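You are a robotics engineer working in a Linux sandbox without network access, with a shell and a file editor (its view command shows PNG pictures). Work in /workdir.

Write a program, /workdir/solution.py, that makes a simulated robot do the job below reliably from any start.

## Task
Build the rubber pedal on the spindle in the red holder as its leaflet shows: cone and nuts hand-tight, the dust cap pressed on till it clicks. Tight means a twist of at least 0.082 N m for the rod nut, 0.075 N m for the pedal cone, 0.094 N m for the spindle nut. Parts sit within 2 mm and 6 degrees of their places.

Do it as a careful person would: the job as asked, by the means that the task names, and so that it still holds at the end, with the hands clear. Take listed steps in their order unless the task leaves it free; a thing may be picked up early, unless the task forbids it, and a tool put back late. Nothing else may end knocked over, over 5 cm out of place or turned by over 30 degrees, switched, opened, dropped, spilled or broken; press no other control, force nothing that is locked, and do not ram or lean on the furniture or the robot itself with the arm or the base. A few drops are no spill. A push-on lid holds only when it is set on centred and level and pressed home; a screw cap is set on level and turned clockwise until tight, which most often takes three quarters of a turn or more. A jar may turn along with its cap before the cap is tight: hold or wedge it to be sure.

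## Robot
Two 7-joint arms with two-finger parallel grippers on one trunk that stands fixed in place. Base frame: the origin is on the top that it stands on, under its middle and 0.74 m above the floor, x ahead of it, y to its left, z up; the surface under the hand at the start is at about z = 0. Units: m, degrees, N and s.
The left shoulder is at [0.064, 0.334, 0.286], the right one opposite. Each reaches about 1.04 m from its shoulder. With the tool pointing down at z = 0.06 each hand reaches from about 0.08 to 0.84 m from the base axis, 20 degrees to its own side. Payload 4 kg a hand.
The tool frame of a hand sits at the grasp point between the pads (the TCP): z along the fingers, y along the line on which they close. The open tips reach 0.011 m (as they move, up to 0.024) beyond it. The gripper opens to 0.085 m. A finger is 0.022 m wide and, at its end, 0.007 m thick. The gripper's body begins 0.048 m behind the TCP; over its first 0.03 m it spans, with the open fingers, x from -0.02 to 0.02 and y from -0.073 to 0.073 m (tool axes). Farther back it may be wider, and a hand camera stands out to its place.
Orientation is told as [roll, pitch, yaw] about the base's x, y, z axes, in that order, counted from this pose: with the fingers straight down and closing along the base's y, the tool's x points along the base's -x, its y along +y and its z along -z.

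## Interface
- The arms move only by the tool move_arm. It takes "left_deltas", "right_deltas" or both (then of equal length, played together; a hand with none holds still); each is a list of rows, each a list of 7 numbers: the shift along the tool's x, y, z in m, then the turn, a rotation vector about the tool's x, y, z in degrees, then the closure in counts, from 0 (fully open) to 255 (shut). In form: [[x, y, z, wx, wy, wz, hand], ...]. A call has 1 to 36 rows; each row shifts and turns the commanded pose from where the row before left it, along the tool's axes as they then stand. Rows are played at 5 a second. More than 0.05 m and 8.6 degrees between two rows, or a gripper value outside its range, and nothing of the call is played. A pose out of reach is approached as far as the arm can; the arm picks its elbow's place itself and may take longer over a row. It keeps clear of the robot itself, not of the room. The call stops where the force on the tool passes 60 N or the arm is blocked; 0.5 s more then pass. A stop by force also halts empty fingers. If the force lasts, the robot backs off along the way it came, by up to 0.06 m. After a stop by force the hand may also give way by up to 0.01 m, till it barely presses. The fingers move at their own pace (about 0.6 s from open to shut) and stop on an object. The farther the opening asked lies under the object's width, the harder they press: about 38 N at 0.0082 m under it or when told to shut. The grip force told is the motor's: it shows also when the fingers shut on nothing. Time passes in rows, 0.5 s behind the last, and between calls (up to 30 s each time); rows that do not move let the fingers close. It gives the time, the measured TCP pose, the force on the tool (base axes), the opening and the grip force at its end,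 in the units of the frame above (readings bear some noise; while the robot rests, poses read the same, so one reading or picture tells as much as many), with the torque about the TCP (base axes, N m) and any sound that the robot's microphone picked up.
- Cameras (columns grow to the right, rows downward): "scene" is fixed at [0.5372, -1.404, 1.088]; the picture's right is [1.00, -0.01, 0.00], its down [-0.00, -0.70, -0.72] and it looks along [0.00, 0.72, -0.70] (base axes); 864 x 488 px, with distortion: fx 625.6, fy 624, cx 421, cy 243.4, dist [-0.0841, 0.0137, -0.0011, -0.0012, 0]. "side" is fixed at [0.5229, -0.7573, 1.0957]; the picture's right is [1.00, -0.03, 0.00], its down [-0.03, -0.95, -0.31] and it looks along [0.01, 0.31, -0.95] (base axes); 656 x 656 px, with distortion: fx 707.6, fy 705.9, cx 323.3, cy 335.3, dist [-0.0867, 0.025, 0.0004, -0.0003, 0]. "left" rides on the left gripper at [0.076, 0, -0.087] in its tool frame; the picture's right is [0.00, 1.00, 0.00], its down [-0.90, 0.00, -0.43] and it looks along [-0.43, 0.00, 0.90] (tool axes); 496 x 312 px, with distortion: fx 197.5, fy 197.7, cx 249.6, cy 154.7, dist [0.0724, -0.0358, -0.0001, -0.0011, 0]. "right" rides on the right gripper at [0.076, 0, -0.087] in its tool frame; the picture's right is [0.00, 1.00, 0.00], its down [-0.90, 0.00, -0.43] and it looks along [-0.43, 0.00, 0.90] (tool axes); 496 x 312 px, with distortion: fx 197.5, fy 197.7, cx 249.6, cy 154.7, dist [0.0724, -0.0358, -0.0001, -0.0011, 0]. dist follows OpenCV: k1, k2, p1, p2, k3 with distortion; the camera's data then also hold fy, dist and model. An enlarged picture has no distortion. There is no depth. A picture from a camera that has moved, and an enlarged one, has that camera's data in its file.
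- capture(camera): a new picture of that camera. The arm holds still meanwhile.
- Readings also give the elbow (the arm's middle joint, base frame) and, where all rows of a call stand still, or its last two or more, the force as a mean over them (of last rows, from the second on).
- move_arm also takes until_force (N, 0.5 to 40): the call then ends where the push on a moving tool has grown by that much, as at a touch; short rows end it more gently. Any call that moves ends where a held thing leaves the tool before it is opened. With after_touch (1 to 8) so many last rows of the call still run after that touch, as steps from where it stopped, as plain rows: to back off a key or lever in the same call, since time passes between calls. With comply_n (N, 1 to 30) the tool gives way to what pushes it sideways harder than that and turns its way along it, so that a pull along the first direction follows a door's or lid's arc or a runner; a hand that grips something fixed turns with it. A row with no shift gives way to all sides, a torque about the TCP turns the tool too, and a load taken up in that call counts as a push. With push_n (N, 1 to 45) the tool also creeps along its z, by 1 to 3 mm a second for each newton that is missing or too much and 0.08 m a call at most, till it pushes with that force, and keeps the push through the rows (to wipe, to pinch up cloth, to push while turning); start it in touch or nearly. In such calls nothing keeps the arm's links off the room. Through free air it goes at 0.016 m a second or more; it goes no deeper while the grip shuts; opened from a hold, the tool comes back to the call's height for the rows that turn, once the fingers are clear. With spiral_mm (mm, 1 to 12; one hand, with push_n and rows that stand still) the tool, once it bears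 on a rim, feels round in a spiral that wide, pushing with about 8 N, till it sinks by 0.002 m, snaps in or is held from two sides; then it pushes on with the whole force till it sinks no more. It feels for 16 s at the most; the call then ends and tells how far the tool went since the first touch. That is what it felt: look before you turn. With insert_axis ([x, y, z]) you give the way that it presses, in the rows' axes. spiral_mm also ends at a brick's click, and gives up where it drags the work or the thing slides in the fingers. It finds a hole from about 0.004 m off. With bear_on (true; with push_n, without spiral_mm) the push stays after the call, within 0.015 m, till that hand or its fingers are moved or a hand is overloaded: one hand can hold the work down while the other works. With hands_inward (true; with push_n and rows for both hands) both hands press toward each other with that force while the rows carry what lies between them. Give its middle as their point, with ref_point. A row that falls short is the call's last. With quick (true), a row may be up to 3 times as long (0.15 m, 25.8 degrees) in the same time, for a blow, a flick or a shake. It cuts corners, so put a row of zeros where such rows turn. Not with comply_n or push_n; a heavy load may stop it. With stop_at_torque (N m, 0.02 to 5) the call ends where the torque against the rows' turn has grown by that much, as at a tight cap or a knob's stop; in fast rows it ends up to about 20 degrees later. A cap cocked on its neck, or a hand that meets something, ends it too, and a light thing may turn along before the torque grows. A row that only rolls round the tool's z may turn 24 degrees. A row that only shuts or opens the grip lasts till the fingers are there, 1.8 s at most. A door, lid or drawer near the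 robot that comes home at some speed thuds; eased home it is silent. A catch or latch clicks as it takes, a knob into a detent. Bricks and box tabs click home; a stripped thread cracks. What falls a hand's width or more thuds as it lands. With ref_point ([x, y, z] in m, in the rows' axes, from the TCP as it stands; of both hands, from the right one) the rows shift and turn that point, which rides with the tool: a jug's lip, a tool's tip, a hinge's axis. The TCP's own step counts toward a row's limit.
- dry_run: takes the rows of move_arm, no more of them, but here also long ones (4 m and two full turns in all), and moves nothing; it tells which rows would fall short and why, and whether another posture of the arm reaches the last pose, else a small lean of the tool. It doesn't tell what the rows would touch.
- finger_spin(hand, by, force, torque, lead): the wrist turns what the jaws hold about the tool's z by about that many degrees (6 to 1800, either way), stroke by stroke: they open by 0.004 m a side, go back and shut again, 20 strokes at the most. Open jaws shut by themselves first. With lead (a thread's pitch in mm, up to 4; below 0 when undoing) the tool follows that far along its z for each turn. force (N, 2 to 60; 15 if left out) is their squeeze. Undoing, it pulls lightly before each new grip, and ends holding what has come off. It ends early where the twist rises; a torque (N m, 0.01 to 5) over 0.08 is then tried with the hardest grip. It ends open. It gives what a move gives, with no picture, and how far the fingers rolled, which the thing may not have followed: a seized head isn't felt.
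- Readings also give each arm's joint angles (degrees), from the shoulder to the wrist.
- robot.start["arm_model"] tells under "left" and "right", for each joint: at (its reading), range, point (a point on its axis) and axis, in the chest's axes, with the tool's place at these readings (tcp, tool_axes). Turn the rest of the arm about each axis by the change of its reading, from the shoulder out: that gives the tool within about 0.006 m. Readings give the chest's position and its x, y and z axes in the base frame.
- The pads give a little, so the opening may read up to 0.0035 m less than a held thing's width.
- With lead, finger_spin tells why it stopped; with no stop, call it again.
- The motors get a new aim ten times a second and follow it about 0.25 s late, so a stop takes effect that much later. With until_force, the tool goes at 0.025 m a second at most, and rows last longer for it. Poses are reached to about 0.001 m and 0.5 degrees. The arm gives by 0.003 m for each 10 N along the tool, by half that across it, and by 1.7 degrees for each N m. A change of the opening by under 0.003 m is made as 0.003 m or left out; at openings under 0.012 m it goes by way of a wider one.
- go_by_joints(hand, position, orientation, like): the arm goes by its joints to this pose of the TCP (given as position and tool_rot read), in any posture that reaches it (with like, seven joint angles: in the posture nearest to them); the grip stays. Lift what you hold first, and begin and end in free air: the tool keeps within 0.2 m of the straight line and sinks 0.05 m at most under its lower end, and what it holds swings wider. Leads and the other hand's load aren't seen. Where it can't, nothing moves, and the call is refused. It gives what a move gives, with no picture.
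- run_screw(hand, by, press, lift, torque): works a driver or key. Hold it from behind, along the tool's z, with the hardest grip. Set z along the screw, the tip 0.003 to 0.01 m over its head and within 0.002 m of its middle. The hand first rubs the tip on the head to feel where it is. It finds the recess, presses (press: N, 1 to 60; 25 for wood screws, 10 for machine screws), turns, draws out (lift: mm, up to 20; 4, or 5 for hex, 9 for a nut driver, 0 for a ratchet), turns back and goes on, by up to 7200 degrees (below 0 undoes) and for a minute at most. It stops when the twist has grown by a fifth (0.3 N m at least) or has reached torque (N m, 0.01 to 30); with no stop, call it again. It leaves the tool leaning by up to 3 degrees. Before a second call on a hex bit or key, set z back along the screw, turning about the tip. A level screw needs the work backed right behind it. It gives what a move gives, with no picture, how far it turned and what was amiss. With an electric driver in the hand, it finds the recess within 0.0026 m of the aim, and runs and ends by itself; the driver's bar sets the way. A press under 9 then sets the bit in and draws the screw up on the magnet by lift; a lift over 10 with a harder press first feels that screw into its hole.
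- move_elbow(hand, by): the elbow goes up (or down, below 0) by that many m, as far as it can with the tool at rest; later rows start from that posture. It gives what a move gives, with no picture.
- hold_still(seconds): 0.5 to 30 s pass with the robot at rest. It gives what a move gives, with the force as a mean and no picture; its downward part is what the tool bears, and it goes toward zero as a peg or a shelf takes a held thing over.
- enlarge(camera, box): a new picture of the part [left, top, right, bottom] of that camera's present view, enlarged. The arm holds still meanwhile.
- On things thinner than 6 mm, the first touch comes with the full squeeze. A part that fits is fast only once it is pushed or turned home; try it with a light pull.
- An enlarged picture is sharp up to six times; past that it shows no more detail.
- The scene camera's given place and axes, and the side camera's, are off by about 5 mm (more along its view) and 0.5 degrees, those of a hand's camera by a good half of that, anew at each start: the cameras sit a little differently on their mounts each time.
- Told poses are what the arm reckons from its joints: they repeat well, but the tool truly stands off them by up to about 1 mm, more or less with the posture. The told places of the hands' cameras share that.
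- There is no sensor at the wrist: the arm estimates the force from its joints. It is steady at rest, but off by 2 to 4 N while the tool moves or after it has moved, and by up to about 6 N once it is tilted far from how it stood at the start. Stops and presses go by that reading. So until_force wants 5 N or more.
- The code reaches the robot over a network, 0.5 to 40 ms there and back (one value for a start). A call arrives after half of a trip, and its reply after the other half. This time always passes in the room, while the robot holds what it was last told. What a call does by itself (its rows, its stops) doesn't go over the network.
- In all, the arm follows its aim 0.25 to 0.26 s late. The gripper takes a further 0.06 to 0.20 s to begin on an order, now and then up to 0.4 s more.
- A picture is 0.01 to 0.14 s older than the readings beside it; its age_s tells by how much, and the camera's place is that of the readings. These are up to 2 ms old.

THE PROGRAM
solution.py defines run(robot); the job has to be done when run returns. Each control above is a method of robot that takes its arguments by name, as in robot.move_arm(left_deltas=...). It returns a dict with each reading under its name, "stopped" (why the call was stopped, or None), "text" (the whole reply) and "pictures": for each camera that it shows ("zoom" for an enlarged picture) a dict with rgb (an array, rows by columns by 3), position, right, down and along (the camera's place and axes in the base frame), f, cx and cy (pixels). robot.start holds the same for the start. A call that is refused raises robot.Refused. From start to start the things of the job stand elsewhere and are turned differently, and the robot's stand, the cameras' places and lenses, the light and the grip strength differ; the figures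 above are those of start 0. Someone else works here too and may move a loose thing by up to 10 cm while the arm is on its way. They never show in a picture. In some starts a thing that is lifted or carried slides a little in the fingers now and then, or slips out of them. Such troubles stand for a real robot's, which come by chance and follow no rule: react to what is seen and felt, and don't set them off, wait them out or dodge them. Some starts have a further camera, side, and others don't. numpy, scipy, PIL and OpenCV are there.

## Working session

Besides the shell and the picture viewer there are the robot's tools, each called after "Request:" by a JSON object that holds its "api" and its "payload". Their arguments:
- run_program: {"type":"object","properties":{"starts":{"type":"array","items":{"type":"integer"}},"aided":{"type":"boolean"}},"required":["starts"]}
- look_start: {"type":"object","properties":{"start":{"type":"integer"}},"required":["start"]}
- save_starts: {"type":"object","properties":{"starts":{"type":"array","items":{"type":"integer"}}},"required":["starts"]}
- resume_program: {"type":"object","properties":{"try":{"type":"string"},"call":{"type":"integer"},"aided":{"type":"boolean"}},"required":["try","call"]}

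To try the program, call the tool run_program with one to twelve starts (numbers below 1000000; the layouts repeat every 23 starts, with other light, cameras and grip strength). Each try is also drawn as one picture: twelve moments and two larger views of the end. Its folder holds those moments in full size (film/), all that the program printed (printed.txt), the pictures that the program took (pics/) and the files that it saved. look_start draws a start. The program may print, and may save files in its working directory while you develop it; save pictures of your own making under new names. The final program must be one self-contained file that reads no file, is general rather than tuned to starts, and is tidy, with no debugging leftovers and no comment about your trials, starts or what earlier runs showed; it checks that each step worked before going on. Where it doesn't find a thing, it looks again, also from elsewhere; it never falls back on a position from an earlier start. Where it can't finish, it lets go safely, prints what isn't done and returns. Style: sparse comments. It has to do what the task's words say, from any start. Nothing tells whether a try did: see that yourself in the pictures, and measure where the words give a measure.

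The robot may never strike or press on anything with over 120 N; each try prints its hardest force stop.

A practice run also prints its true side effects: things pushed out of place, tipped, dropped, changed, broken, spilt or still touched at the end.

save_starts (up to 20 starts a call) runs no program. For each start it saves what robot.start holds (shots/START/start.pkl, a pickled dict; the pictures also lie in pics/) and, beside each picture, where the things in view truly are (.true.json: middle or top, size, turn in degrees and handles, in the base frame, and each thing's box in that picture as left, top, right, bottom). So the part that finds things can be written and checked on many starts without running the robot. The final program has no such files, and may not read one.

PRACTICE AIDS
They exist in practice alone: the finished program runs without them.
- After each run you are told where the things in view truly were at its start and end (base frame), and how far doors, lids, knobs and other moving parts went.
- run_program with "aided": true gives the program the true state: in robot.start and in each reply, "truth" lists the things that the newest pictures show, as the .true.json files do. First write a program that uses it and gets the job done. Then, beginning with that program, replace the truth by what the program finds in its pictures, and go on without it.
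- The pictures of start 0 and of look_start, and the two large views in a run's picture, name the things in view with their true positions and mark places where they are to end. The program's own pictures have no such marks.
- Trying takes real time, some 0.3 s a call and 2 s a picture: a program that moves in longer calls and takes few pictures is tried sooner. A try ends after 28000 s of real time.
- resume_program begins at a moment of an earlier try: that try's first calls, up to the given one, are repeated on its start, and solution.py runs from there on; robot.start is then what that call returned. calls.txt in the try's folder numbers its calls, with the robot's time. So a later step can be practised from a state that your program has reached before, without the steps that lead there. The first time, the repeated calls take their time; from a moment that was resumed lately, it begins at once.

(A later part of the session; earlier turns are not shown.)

View /workdir/tmp/m1.png

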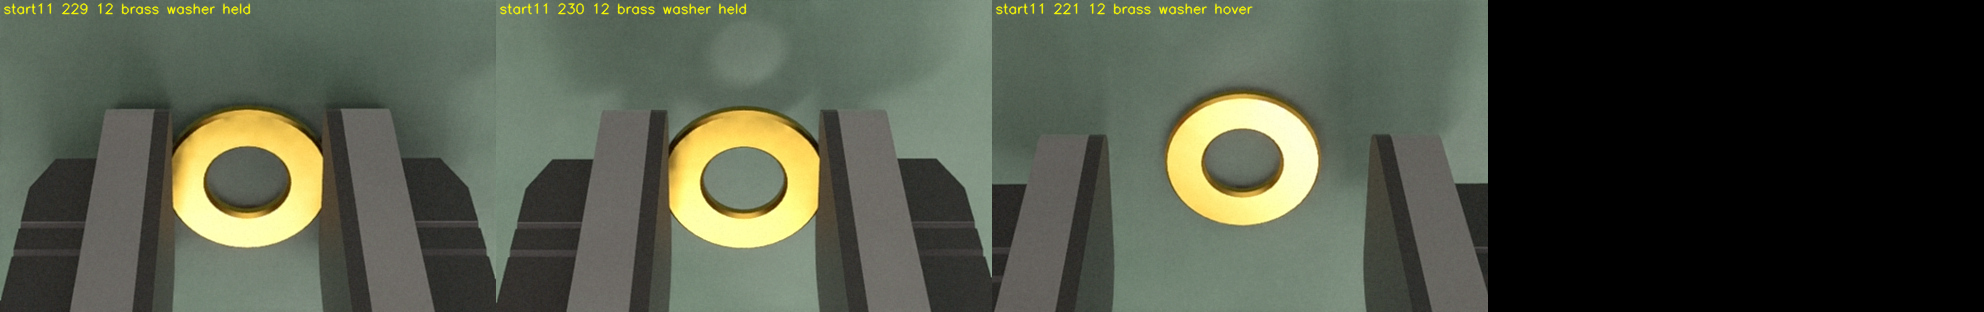

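```bash
cd /workdir && f(){ sed -n "/^\[$2\] /,/^\[$3\] /p" runs/035_start$1/log.txt | grep -v -E "sink|settled|SAVED|seat \[|target|inspect2|likeness|both" | sed 's/np.float64//g; s/array//g; s/  */ /g' | cut -c1-${4:-150}; }; echo 39; f 39 461 999999 | head -16; grep -B6 -A3 "70 N" runs/035_start39/log.txt | cut -c1-170 | head -14; echo 41; f 41 263 999999 | head -5; echo 42; f 42 576 999999 | head -12; echo 47;  f 47 567 999999 | head -12; echo 49; f 49 456 999999 | head -12; echo 50; f 50 697 1458 | awk 'NR<14 || NR>34' | head -50
```

```text
39
[461] HEARD thud
[461] DROP rod nut [ 122.22 -123.27 114.4 ] travel 1
[463] TROUBLE 10 induced drop
[464] WORLD rod nut [ 705. -551. 6.] holder [ 197.7 -131.3 6.2] yaw -46.00 tilt 90
[540] arrivals [((0.59), ([ 198., -132., 3.])), ((0.38), ([-54., -3., 3.])), ((0.32), ([-18., -15., 11.])), ((0.32), ([ 18., -18., 3.])), ((0.31), ([ 
[546] examine rod nut Kind [ 199.13 -134.55 5.21] 18.27 0.22 {'Kind': (0.22)} 3 #143
[553] examine rod nut Kind [-48.29 -14.61 8.73] 65.35 0.10 {'Kind': (0.1)} 3 #146
[559] examine rod nut Kind [-28.08 -7.9 28.53] 69.34 0.00 {'Kind': (0.0)} 3 #149
[565] examine rod nut Kind [ 29.19 -12.17 6.9 ] 43.49 0.00 {'Kind': (0.0)} 3 #152
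[573] found rod nut Kind 8 [ 941.37 -266.79 -0.18] 17.68 0.47
[579] examine rod nut Kind [151.21 223.99 26.23] 67.19 0.21 {'Kind': (0.21)} 3 #159
[651] arrivals [((0.58), ([ 198., -129., 11.])), ((0.44), ([-18., -9., 11.])), ((0.38), ([-51., -3., 3.])), ((0.37), ([ 12., -21., 3.])), ((0.31), ([ 
[657] examine rod nut Kind [ 200.49 -130.36 2.42] 28.80 0.23 {'Kind': (0.23)} 3 #172
[670] examine rod nut Kind [-49.4 -5.26 6.66] 68.84 0.11 {'Kind': (0.11)} 3 #178
[676] examine rod nut Kind [ 7.15 -24.21 10.24] 67.06 0.00 {'Kind': (0.0)} 3 #181
[682] found rod nut Kind 8 [ 494.04 -405.01 -0.18] 14.73 0.48
[1872] arrivals [(np.float64(0.57), array([ 198., -129.,   11.])), (np.float64(0.39), array([-54.,  -3.,   3.])), (np.float64(0.34), array([-18., -12.,  11.])), (np.float
[1878] examine rod nut Kind [ 200.54 -130.2     2.25] 28.08 0.24 {'Kind': np.float64(0.24)} 3 #486
[1885] examine rod nut Kind [-49.22  -9.67   6.4 ] 65.33 0.10 {'Kind': np.float64(0.1)} 3 #489
[1904] found rod nut Kind 8 [ 930.09 -299.27   -0.18] 24.51 0.41
[1910] examine rod nut Kind [181.88 192.64  13.77] 67.52 0.51 {'Kind': np.float64(0.51)} 3 #501
[1910] drag [-10.54 -22.67   0.  ] [31.94 45.   -0.  ]
[1914] STOPPED move_arm stopped in row 2 (right hand): the force on the tool passed its limit at 70 N (the readings are from after the stop); the commanded pose is now th
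[1914] TROUBLE 10 a move was stopped: stopped in row 2 (right hand): the force on the tool passed its limit at 70 N (the reading
[1925] examine rod nut Kind [175.49 189.36  30.46] 0.00 0.27 {'Kind': np.float64(0.27)} 3 #504
[1997] arrivals [(np.float64(0.81), array([102., 183.,  19.])), (np.float64(0.72), array([  3., 180.,  19.])), (np.float64(0.71), array([180., 180.,  19.])), (np.float64(
[2003] examine rod nut Kind [178.55 167.54  15.52] 75.40 0.51 {'Kind': np.float64(0.51)} 3 #517
41
[263] HEARD thud, thud
[263] DROP tread block [ -45.72 -177.83 105.56] travel 1
[265] TROUBLE 4 induced drop
[266] WORLD tread block [1131. -350. -727.] holder [ 357. 312.4 -726.3] yaw 91.00 tilt 90
[341] arrivals [((0.36), ([ -57., -189., 3.])), ((0.33), ([-321., -24., 19.])), ((0.23), ([-18., -12., 11.])), ((0.21), ([ -60., -213., 19.])), ((0.2)
42
[576] HEARD thud
[576] DROP rod nut [ 14.64 -8.93 167.29] travel 1
[578] TROUBLE 9 induced drop
[579] WORLD rod nut [ 486. -465. 6.] holder [ -17.9 -224.8 6.7] yaw -131.00 tilt 90
[654] found rod nut Kind 8 [ 483.19 -465.9 -0.74] -17.92 0.52
[660] examine rod nut Kind [ -18.88 -223.51 1.31] 26.28 0.25 {'Kind': (0.25)} 3 #157
[733] arrivals [((0.6), ([-231., 138., 11.])), ((0.55), ([ -18., -225., 11.])), ((0.34), ([ -33., -192., 3.])), ((0.34), ([-18., -15., 19.])), ((0.32)
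[740] examine rod nut Kind [-233.73 131.28 9.46] 70.77 0.46 {'Kind': (0.46)} 3 #170
[746] examine rod nut Kind [-223.83 133.63 3.58] 70.57 0.45 {'Kind': (0.45)} 3 #173
[746] drag [-17.69 -17.66 0. ] [-2.93 30. 0. ]
[749] drag touch [ 0.21 1.26 -5.58] [-2.1 -1.1 4.8]
[750] dragged [ 2.41 1.26 -5.68] [ 3. -1.2 4.8]
47
[567] DROP ball race [-60.08 -70.45 149.24] travel 1
[569] TROUBLE 12 induced drop
[570] WORLD pedal ball race [ 543. -310. 11.] holder [-86.5 -75. 12.1] yaw 49.00 tilt 90
[645] found ball race Kind 3.20 [ 431.74 -246.16 17.93] 15.33 0.54
[652] examine ball race Kind [-207.72 -108.64 13.75] 26.62 0.35 {'Kind': (0.35)} 3 #163
[724] found ball race Kind 3.20 [ 452.75 -285.1 17.93] 13.84 0.50
[730] examine ball race Kind [-168.52 -120.62 12.18] 0.00 0.40 {'Kind': (0.4)} 3 #176
[804] found ball race Kind 3.20 [ 472.48 -322.62 17.94] 7.59 0.51
[810] examine ball race Kind [-127.33 -132.21 13.95] 26.06 0.37 {'Kind': (0.37)} 3 #189
[883] arrivals [((0.58), ([-87., -72., 11.])), ((0.58), ([-315., 138., 3.])), ((0.38), ([-18., -12., 19.])), ((0.37), ([15., -6., 3.])), ((0.21), ([-9
[889] examine ball race Kind [-85.97 -75.15 9.01] 54.77 0.11 {'Kind': (0.11)} 3 #202
[896] examine ball race Kind [-311.97 137.22 9.47] 70.50 0.13 {'Kind': (0.13)} 3 #205
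49
[456] HEARD thud
[456] DROP reflector [ 52.2 46.42 164.65] travel 1
[458] TROUBLE 6 induced drop
[459] WORLD pedal reflector [ 743. -345. 19.] holder [78.3 41.8 18.8] yaw -56.00 tilt 121
[484] found reflector Kind 50.50 [ 727.52 -352.45 0.2 ] 117.77 0.54
[486] sight reflector [ 728.73 -354.12 0.2 ] 118.79 0.71 0.87 #118
[486] grip reflector Kind 52.13 [118.79 10. 0. ] 14.70 ready True slant 10.00
[490] hover [ 1.69 1.84 -0. ] 0.10 #119
[490] TROUBLE 6 the reflector has been moved
[496] sight reflector [ 728.76 -354.38 0.2 ] 118.87 0.58 0.83 #120
[496] grip reflector Kind 91.05 [118.87 10. 0. ] 14.70 ready True slant 10.00
[499] hover [ 1.54 1.94 -0. ] 0.09 #121
50
[697] HEARD thud
[697] DROP cone [ 85.19 39.35 165.47] travel 1
[699] TROUBLE 13 induced drop
[700] WORLD pedal cone [ 807. -292. 9.] holder [ 87.3 124.2 9.7] yaw -119.00 tilt 90
[775] arrivals [((0.74), ([ 90., 126., 11.])), ((0.55), ([-54., 6., 3.])), ((0.44), ([21., 15., 19.])), ((0.38), ([-21., -12., 11.])), ((0.3), ([-15.,
[781] examine cone Kind [ 87.95 126.85 -0.94] 15.59 0.25 {'Kind': (0.25), 'Fallen': 0, 'Inverted': (0.25)} 3 #194
[788] examine cone Fallen [-52.44 13.29 1.55] 13.76 0.25 {'Kind': (0.04), 'Fallen': (0.25), 'Inverted': (0.03)} 3 #197
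[796] examine cone Kind [-34.94 -4.95 29.31] 75.94 0.00 {'Kind': (0.0), 'Fallen': 0, 'Inverted': 0} 3 #201
[802] examine cone Kind [-12.8 91.49 6.21] 26.60 0.07 {'Kind': (0.07), 'Fallen': (0.06), 'Inverted': (0.04)} 3 #204
[808] examine cone Kind [-270.07 -156.84 0.78] 8.78 0.11 {'Kind': (0.11), 'Fallen': (0.07), 'Inverted': (0.11)} 3 #207
[808] found cone Fallen 18.80 [ 806.95 -292.12 -0.7 ] -28.78 0.50
[814] examine cone Fallen [ 87.52 123.64 0.05] 0.00 0.57 {'Kind': (0.24), 'Fallen': (0.57), 'Inverted': (0.24)} 3 #210
[814] drag [ 28.7 -40.94 0. ] [18.29 30. 0. ]
[988] drag [ 40.97 -28.66 0. ] [ 2.49 30. 0. ]
[991] STOPPED move_arm stopped in row 18 (right hand): the force on the tool changed by as much as was asked; the commanded pose now lies on the row's
[991] drag touch [2.14 0.87 1.48] [ 2.5 -0.5 1.1]
[992] dragged [ 1.96 1.41 -0.32] [ 1. -0.3 -1.9]
[999] examine cone Kind [136.12 79.32 6.01] 0.00 0.01 {'Kind': (0.01), 'Fallen': (0.0), 'Inverted': 0} 3 #250
[1021] found cone Fallen 18.80 [ 801.54 -303.13 -0.7 ] -23.15 0.57
[1027] examine cone Fallen [ 94.12 112.06 -1.32] 7.51 0.29 {'Kind': (0.24), 'Fallen': (0.29), 'Inverted': (0.23)} 3 #256
[1101] arrivals [((0.76), ([ 93., 114., 3.])), ((0.54), ([-54., 6., 3.])), ((0.45), ([21., 15., 19.])), ((0.34), ([-21., -12., 11.])), ((0.3), ([63., 
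[1107] examine cone Inverted [ 92.57 113.16 5.58] 7.12 0.24 {'Kind': (0.24), 'Fallen': (0.23), 'Inverted': (0.24)} 3 #269
[1114] examine cone Inverted [-45.83 18.28 9.59] 59.04 0.05 {'Kind': (0.0), 'Fallen': (0.0), 'Inverted': (0.05)} 3 #272
[1122] examine cone Kind [-34.4 -4.99 30.01] 78.76 0.00 {'Kind': (0.0), 'Fallen': 0, 'Inverted': 0} 3 #276
[1124] found cone Fallen 18.80 [ 801.92 -303.01 -0.7 ] -22.51 0.39
[1130] examine cone Fallen [ 91.36 112.24 -1.21] 0.00 0.57 {'Kind': (0.25), 'Fallen': (0.57), 'Inverted': (0.25)} 3 #280
[1130] drag [ 40.97 -28.66 0. ] [ 2.48 30. 0. ]
[1133] STOPPED move_arm stopped in row 19 (right hand): the force on the tool changed by as much as was asked; the commanded pose now lies on the row'
[1133] drag touch [1.69 1.48 1.43] [ 1.8 -0.1 -0.7]
[1134] dragged [ 1.8 1.62 -0.57] [ 1.8 0.2 -1.2]
[1135] TROUBLE 13 the cone could not be taken up
[1136] WORLD pedal cone [ 802. -303. 9.] holder [ 91.6 112.9 9.7] yaw 66.00 tilt 90
[1145] examine cone Kind [124.55 97.69 17.6 ] 42.41 -0.01 {'Kind': (-0.01), 'Fallen': (-0.01), 'Inverted': (-0.01)} 3 #283
[1217] arrivals [((0.75), ([ 93., 114., 3.])), ((0.55), ([-54., 6., 3.])), ((0.47), ([21., 15., 19.])), ((0.45), ([-18., -12., 19.])), ((0.35), ([15.,
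[1223] examine cone Fallen [ 93.61 111.39 -2.32] 5.07 0.29 {'Kind': (0.23), 'Fallen': (0.29), 'Inverted': (0.23)} 3 #296
[1230] examine cone Fallen [-52.84 3.12 1.33] 14.10 0.20 {'Kind': 0, 'Fallen': (0.2), 'Inverted': (0.05)} 3 #299
[1238] examine cone Fallen [-31.52 -14. 29.42] 20.92 0.00 {'Kind': (0.0), 'Fallen': (0.0), 'Inverted': 0} 3 #303
[1246] examine cone Inverted [ 8.34 -27.52 19.92] 58.57 0.00 {'Kind': (0.0), 'Fallen': 0, 'Inverted': (0.0)} 3 #306
[1252] examine cone Inverted [-6.65 78.78 13.93] 70.85 0.08 {'Kind': (0.07), 'Fallen': (0.07), 'Inverted': (0.08)} 3 #309
[1252] found cone Fallen 18.80 [ 801.43 -303.4 -0.7 ] -24.03 0.34
[1258] examine cone Fallen [ 91.45 112.47 -0.98] 0.00 0.63 {'Kind': (0.23), 'Fallen': (0.63), 'Inverted': (0.23)} 3 #312
[1258] drag [ 40.97 -28.66 0. ] [ 2.49 30. -0. ]
[1262] STOPPED move_arm stopped in row 19 (right hand): the force on the tool changed by as much as was asked; the commanded pose now lies on the row'
[1262] drag touch [ 0.66 -0.12 1. ] [ 1.8 0.9 -0.3]
[1263] dragged [ 0.97 0.52 -1.4 ] [ 2.1 -0.9 -2. ]
[1270] examine cone Kind [141.83 79.71 -0.33] 0.00 0.00 {'Kind': (0.0), 'Fallen': (-0.01), 'Inverted': (-0.01)} 3 #315
[1343] found cone Fallen 18.80 [ 802.57 -310.25 -0.71] 159.23 0.54
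[1349] examine cone Fallen [ 93.95 106.95 -0.89] 0.00 0.61 {'Kind': (0.24), 'Fallen': (0.61), 'Inverted': (0.22)} 3 #328
[1349] grip cone Fallen 287.70 [-21.5 15. 0. ] 18.80 ready False slant 105.00
[1353] at [0.47 0.27 0.34]
```

```bash
cd /workdir && wc -l src/*.py && cat src/h_building.py
```

```text
   224 src/a_motion.py
   237 src/b_vision.py
   118 src/c_space.py
   258 src/d_parts.py
   163 src/e_bench.py
   228 src/f_finding.py
   420 src/g_handling.py
   265 src/h_building.py
    12 src/i_run.py
  1925 total


THREAD_STARTS = {ROD_NUT: 116., CONE: 117.5, SPINDLE_NUT: 135.8}
TIGHT = {ROD_NUT: 0.082, CONE: 0.075, SPINDLE_NUT: 0.094}


class Builder(Handler):
    """Takes the leaflet's steps, and checks each one."""

    def __init__(self, robot):
        super().__init__(robot)
        self.done = 0

    def fitted(self, kind):
        return [part.pose for part in self.parts if part.kind is kind and part.fitted]

    def on_spindle(self, z):
        return Place(self.holder.moved(z * UP), SPINDLE_TOP, SPINDLE, self.holder)

    def on_rod(self, side, z):
        plate, out = self.fitted(INNER_PLATE)[0], self.holder.R @ about_z(side)
        rod = max((plate([x, 0, 0]) for x in (-ROD, ROD)), key=lambda foot: foot @ out[:, 0])
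        return Place(Pose([*rod[:2], self.holder.p[2] + z], out), 38 + ROD_TOP, ROD_END, Pose(rod, out))

    def in_slot(self, side):
        block = max(self.fitted(BLOCK), key=lambda pose: pose.p @ toward(self.holder.yaw + side))
        return Place(block @ Pose([8.2, 0, 15]), 107, block_top_outline, block)

    def over_rods(self):
        plate = self.fitted(INNER_PLATE)[0]
        return Place(plate.moved(69 * UP), SPINDLE_TOP, rods_outline, plate)

    def steps(self):
        """Each step: the kind of part, what gives its place, what sets it on there, and what takes it home."""
        sides = (0, 180)
        return [(SEAL, lambda: self.on_spindle(30), self.slide_on, self.tamp),
                (RACE, lambda: self.on_spindle(34), self.slide_on, self.tamp),
                (INNER_PLATE, lambda: self.on_spindle(38), self.slide_on, self.tamp),
                (BARREL, lambda: self.on_spindle(41), self.slide_on, self.tamp),
                *((BLOCK, lambda side=side: self.on_rod(side, 41), self.slide_on, self.tamp) for side in sides),
                *((REFLECTOR, lambda side=side: self.in_slot(side), self.slot_in, self.tamp) for side in sides),
                (OUTER_PLATE, self.over_rods, self.lay_on, self.tamp),
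                *((ROD_NUT, lambda side=side: self.on_rod(side, 110), self.start_thread, self.screw_down) for side in sides),
                (CUP, lambda: self.on_spindle(107), self.slide_on, self.tamp),
                (RACE, lambda: self.on_spindle(112.7), self.slide_on, self.tamp),
                (CONE, lambda: self.on_spindle(114.7), self.start_thread, self.screw_down),
                (WASHER, lambda: self.on_spindle(128.2), self.slide_on, self.tamp),
                (SPINDLE_NUT, lambda: self.on_spindle(130.2), self.start_thread, self.screw_down),
                (CAP, lambda: self.on_spindle(112), self.cover, self.snap_on)]

    def release_at(self, z, above):
        """Lowers the part down its guide and lets it go above the height z; if it catches on the way, it is worked in."""
        hand, part = self.hand, self.held
        if self.height() > z + above + 8:
            self.sink(z + above + 4, 3)
        if not self.sink(z + above - 2 * (above == 0)) and self.height() > z + above + 1.8:
            middle = hand.aim - 2 * UP
            hand.play([row for a in range(0, 721, 45) for row in hand.rows(middle + 1.3 * toward(a), hand.angles, 5)]
                      + hand.rows(middle, hand.angles, 5), until_force=12)
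            self.sink(z + above - 2 * (above == 0))
        part.fitted = True
        self.let_go()
        part.pose = part.seat.moved((self.holder.p[2] + z - part.seat.p[2]) * UP)

    def slide_on(self, place):
        above, z = self.bring(place), (place.seat.p - self.holder.p)[2]
        self.enter(place.entry, min(6, place.entry - z - above))
        self.release_at(z, above)

    def slot_in(self, place):
        """The reflector comes down clear of the slot's back, is drawn in against it, and so passes behind the lips."""
        hand, (out, side, _) = self.hand, place.guide.R.T
        for offset in (0, 0, 0.7, -0.7, 1.3, -1.3):
            above = self.bring(place)
            self.line_up(110.5, 0.6 * out + offset * side, slack=place.guide.R * [0.6, 0.25, 1.2], tries=10)
            log('settled', place.guide.R.T @ ((hand.pose @ self.grip).p - self.held.seat.p))
            if self.sink(105.3, force=6):
                hand.shift(-1.6 * out, 1)
                if self.sink(100, force=6) and self.check_grip(pushed=True) > 0.35:
                    log('foot', place.guide.inverse()((hand.pose @ self.grip).p), (hand.pose @ self.grip).lean)
                    if place.guide.inverse()((hand.pose @ self.grip).p)[0] < 11.5:
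                        hand.shift(out - 3 * UP, 1)
                        return self.release_at(56, above)
            hand.shift((114 - self.height()) * UP, 3)
            self.check_grip(pushed=True)
        raise Trouble('the reflector does not go in')

    def lay_on(self, place):
        above = self.bring(place)
        self.enter(place.entry, 11)
        self.enter(38 + ROD_TOP, 6)
        self.release_at(107, above)

    def start_thread(self, place):
        start = THREAD_STARTS[self.held.kind]
        self.bring(place)
        self.enter(place.entry, min(6, place.entry - start + 1))
        self.release_at(start, 0)

    def cover(self, place):
        self.bring(place)
        self.hand.heard = ''
        self.enter(place.entry, 16)
        self.enter(118, 5)
        self.release_at(113, 0)

    def press(self, part, gap, force):
        """Pushes on the part's face with the fingertips, this far apart, until it is at its seat or bears the force."""
        hand, face = self.hand, (part.kind.face[0, 2] + tip_reach(gap)) * UP
        self.set_gap(gap)
        space, ahead = Space(hand, self.obstacles([part]), gap), bearing(part.pose.p - hand.shoulder)
        tool = max((Pose(part.pose.p + face, attitude([ahead + side, 0, 0])) for side in sorted(steps(90, 15), key=abs)),
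                   key=lambda tool: space.clearance(tool, 4))
        if space.clearance(tool.moved(10 * UP)) < 0.5:
            raise Trouble(f'the {part.kind.name} cannot be pressed home')
        self.travel(tool.moved(10 * UP))
        hand.shift(-(13 + (part.pose.p - part.seat.p)[2] + 0.3 * force) * UP, 1, until_force=force)
        log('press', hand.force, hand.pose.p - tool.p, hand.heard)
        self.rise()

    def tamp(self, part):
        if part.pose.p[2] > part.seat.p[2] + 1:
            self.press(part, 0 if part.kind is REFLECTOR else 11, 12)

    def snap_on(self, part):
        for force in (22, 38, None):
            if 'snap' in self.hand.heard or 'click' in self.hand.heard:
                return
            if force:
                self.press(part, 0, force)
        raise Trouble('the dust cap did not click')

    def straddle(self, part):
        """Sets the upright hand round two flats of the part, with room to roll clockwise. Returns their width."""
        hand, kind, ahead = self.hand, part.kind, bearing(part.pose.p - self.hand.shoulder)
        heading, width, _ = min(kind.holds, key=lambda hold: 9 * hold[2] + abs(wrap(part.pose.yaw + hold[0] - ahead - 45)))
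        tool = part.pose @ grip_for(kind, kind.pinch * UP, heading, width).inverse()
        self.set_gap(width + 8)
        self.travel(tool.moved(17 * UP))
        hand.settle(tool.moved(14 * UP))
        self.descend(tool)
        return width

    def run_down(self, part):
        """Spins the part down its thread, of 1 mm a turn, until it is snug."""
        hand, turns = self.hand, (part.pose.p - part.seat.p)[2]
        self.straddle(part)
        start, angles, rolled = hand.aim, hand.angles, 0.
        while rolled < 360 * (turns + 4):
            reply = hand.read(self.robot.finger_spin(hand=hand.side, by=720, lead=1., torque=0.05))
            hand.sync()
            log('spin', reply['fingers rolled'], reply['strokes'], reply['stopped'], hand.pose.p - start, hand.angles - angles, hand.gap)
            rolled += max(reply['fingers rolled'], 90)
            if reply['stopped']:
                break
            hand.play(hand.rows(start - min(rolled / 360, turns) * UP, angles, 3) + hand.rest(1))
        self.rise()

    def tighten(self, part, twist):
        """Rolls the hardest grip slowly clockwise; tells whether the part took that twist."""
        hand, width = self.hand, self.straddle(part)
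        hand.grip(0)
        gap, angles = hand.gap, hand.angles
        rows = [row for i in range(1, 37) for row in hand.rows(hand.aim, angles - [2.5 * i, 0, 0], 1)]
        stopped = abs(gap - width) < 1.5 and hand.play(rows, stop_at_torque=twist)
        log('tighten', twist, stopped, hand.angles - angles, 'gap', gap, hand.gap, hand.force)
        took = 'torque' in str(stopped) and abs(hand.gap - width) < 2
        hand.grip(width + 8)
        self.rise()
        return took

    def screw_down(self, part):
        self.run_down(part)
        for spare in (1.7, 1.7, 1.45, 1.25):
            self.inspect(part)
            if self.tighten(part, spare * TIGHT[part.kind]):
                return
        raise Trouble(f'the {part.kind.name} does not come tight')

    def locate(self, part):
        """Measures a part on the pedal, from above and aslant. One that is not there is lost."""
        kind, seat = part.kind, part.seat
        outline = self.visible(rods_outline if kind is INNER_PLATE else kind.outline, seat, [part])
        turning, found = 3 * bool(kind.period), []
        self.set_gap(85)
        for aslant in ((0, -95, 0), (-60, -60, 0), (60, -60, 0)):
            views = []
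            for aside in (vec(0, 0, 0), vec(*aslant)):
                if not self.overlook(seat.p * [1, 1, 0] + 150 * UP, 130, self.holder.yaw + 45 + aslant[0], self.holder.R @ aside, self.parts):
                    raise Trouble('the pedal cannot be looked at')
                views.append(self.camera.look(np.vstack([seat(kind.hull), seat([0, 0, kind.height + 12])]), 6))
            pose, _ = spot(views[0], outline, seat, 3, [1, 1, 0, 0, 0, turning], kind.turns)
            pose, _ = search(views[1], outline, [pose], lattice([0], [0], np.arange(-3, 14, 0.4)), 1.5)
            pose, share = fit_pose(views, outline, pose, [1, 1, 2, 0, 0, turning])
            off = pose.p - seat.p
            log('inspect', kind.name, off, wrap(pose.yaw - seat.yaw), share, show=(views[0], outline, pose))
            log('inspect2', show=(views[1], outline, pose))
            log('likeness', max(self.likeness(view, kind, pose) for view in views))
            if share > 0.42 and np.linalg.norm(off[:2]) < 3.5 and max(self.likeness(view, kind, pose) for view in views) > 0.17:
                if off[2] < 3:
                    part.pose = Pose([*pose.p[:2], seat.p[2]], pose.R)
                    return
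                found.append(pose)
        if found:
            part.pose = found[-1]
        else:
            part.lose()

    def inspect(self, part):
        self.locate(part)
        if part.lost or part.pose.p[2] > part.seat.p[2] + 1:
            raise Trouble(f'the {part.kind.name} is not at its seat')

    def take_step(self, kind, place, set_on, take_home):
        part = min((part for part in self.parts if part.kind.upright is kind and not part.fitted),
                   key=lambda part: np.linalg.norm(part.pose.p - self.hand.shoulder))
        for tries_left in range(5, -1, -1):
            try:
                self.untwist()
                if part.fitted:
                    self.locate(part)
                if not part.fitted:
                    self.fetch(part, place.seat)
                    set_on(place)
                take_home(part)
                return self.inspect(part)
            except (Trouble, self.robot.Refused) as trouble:
                log('TROUBLE', self.done, str(trouble)[:110], loud=True, scene=self)
                if not tries_left:
                    raise
                self.recover()

    def recover(self):
        """Notes where a part has left the fingers, and gets the hand clear."""
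        hand, part = self.hand, self.held
        hand.wait()
        hand.sync()
        if part and not self.holding():
            part.pose, part.fitted, self.held = hand.pose @ self.grip, True, None
            if not part.seat or np.linalg.norm((part.pose.p - part.seat.p)[:2]) > 10:
                part.lose()
        if not self.held:
            hand.grip(hand.gap + 6)
        self.rise()

    def prepare(self):
        self.park_left_hand()
        self.find_holder()
        self.calibrate()
        self.take_stock()

    def build(self):
        for kind, place, set_on, take_home in self.steps()[self.done:]:
            log('=== STEP', self.done, kind.name, step=self)
            self.take_step(kind, place(), set_on, take_home)
            self.done += 1

    def withdraw(self):
        """Empties the hand and takes it clear of the work."""
        self.recover()
        if self.held:
            self.put_back()
        self.set_gap(85)
        inward = -toward(bearing(self.hand.pose.p - self.hand.shoulder))
        self.hand.move(self.space().raised(self.hand.pose.moved(40 * inward), 260.))
```

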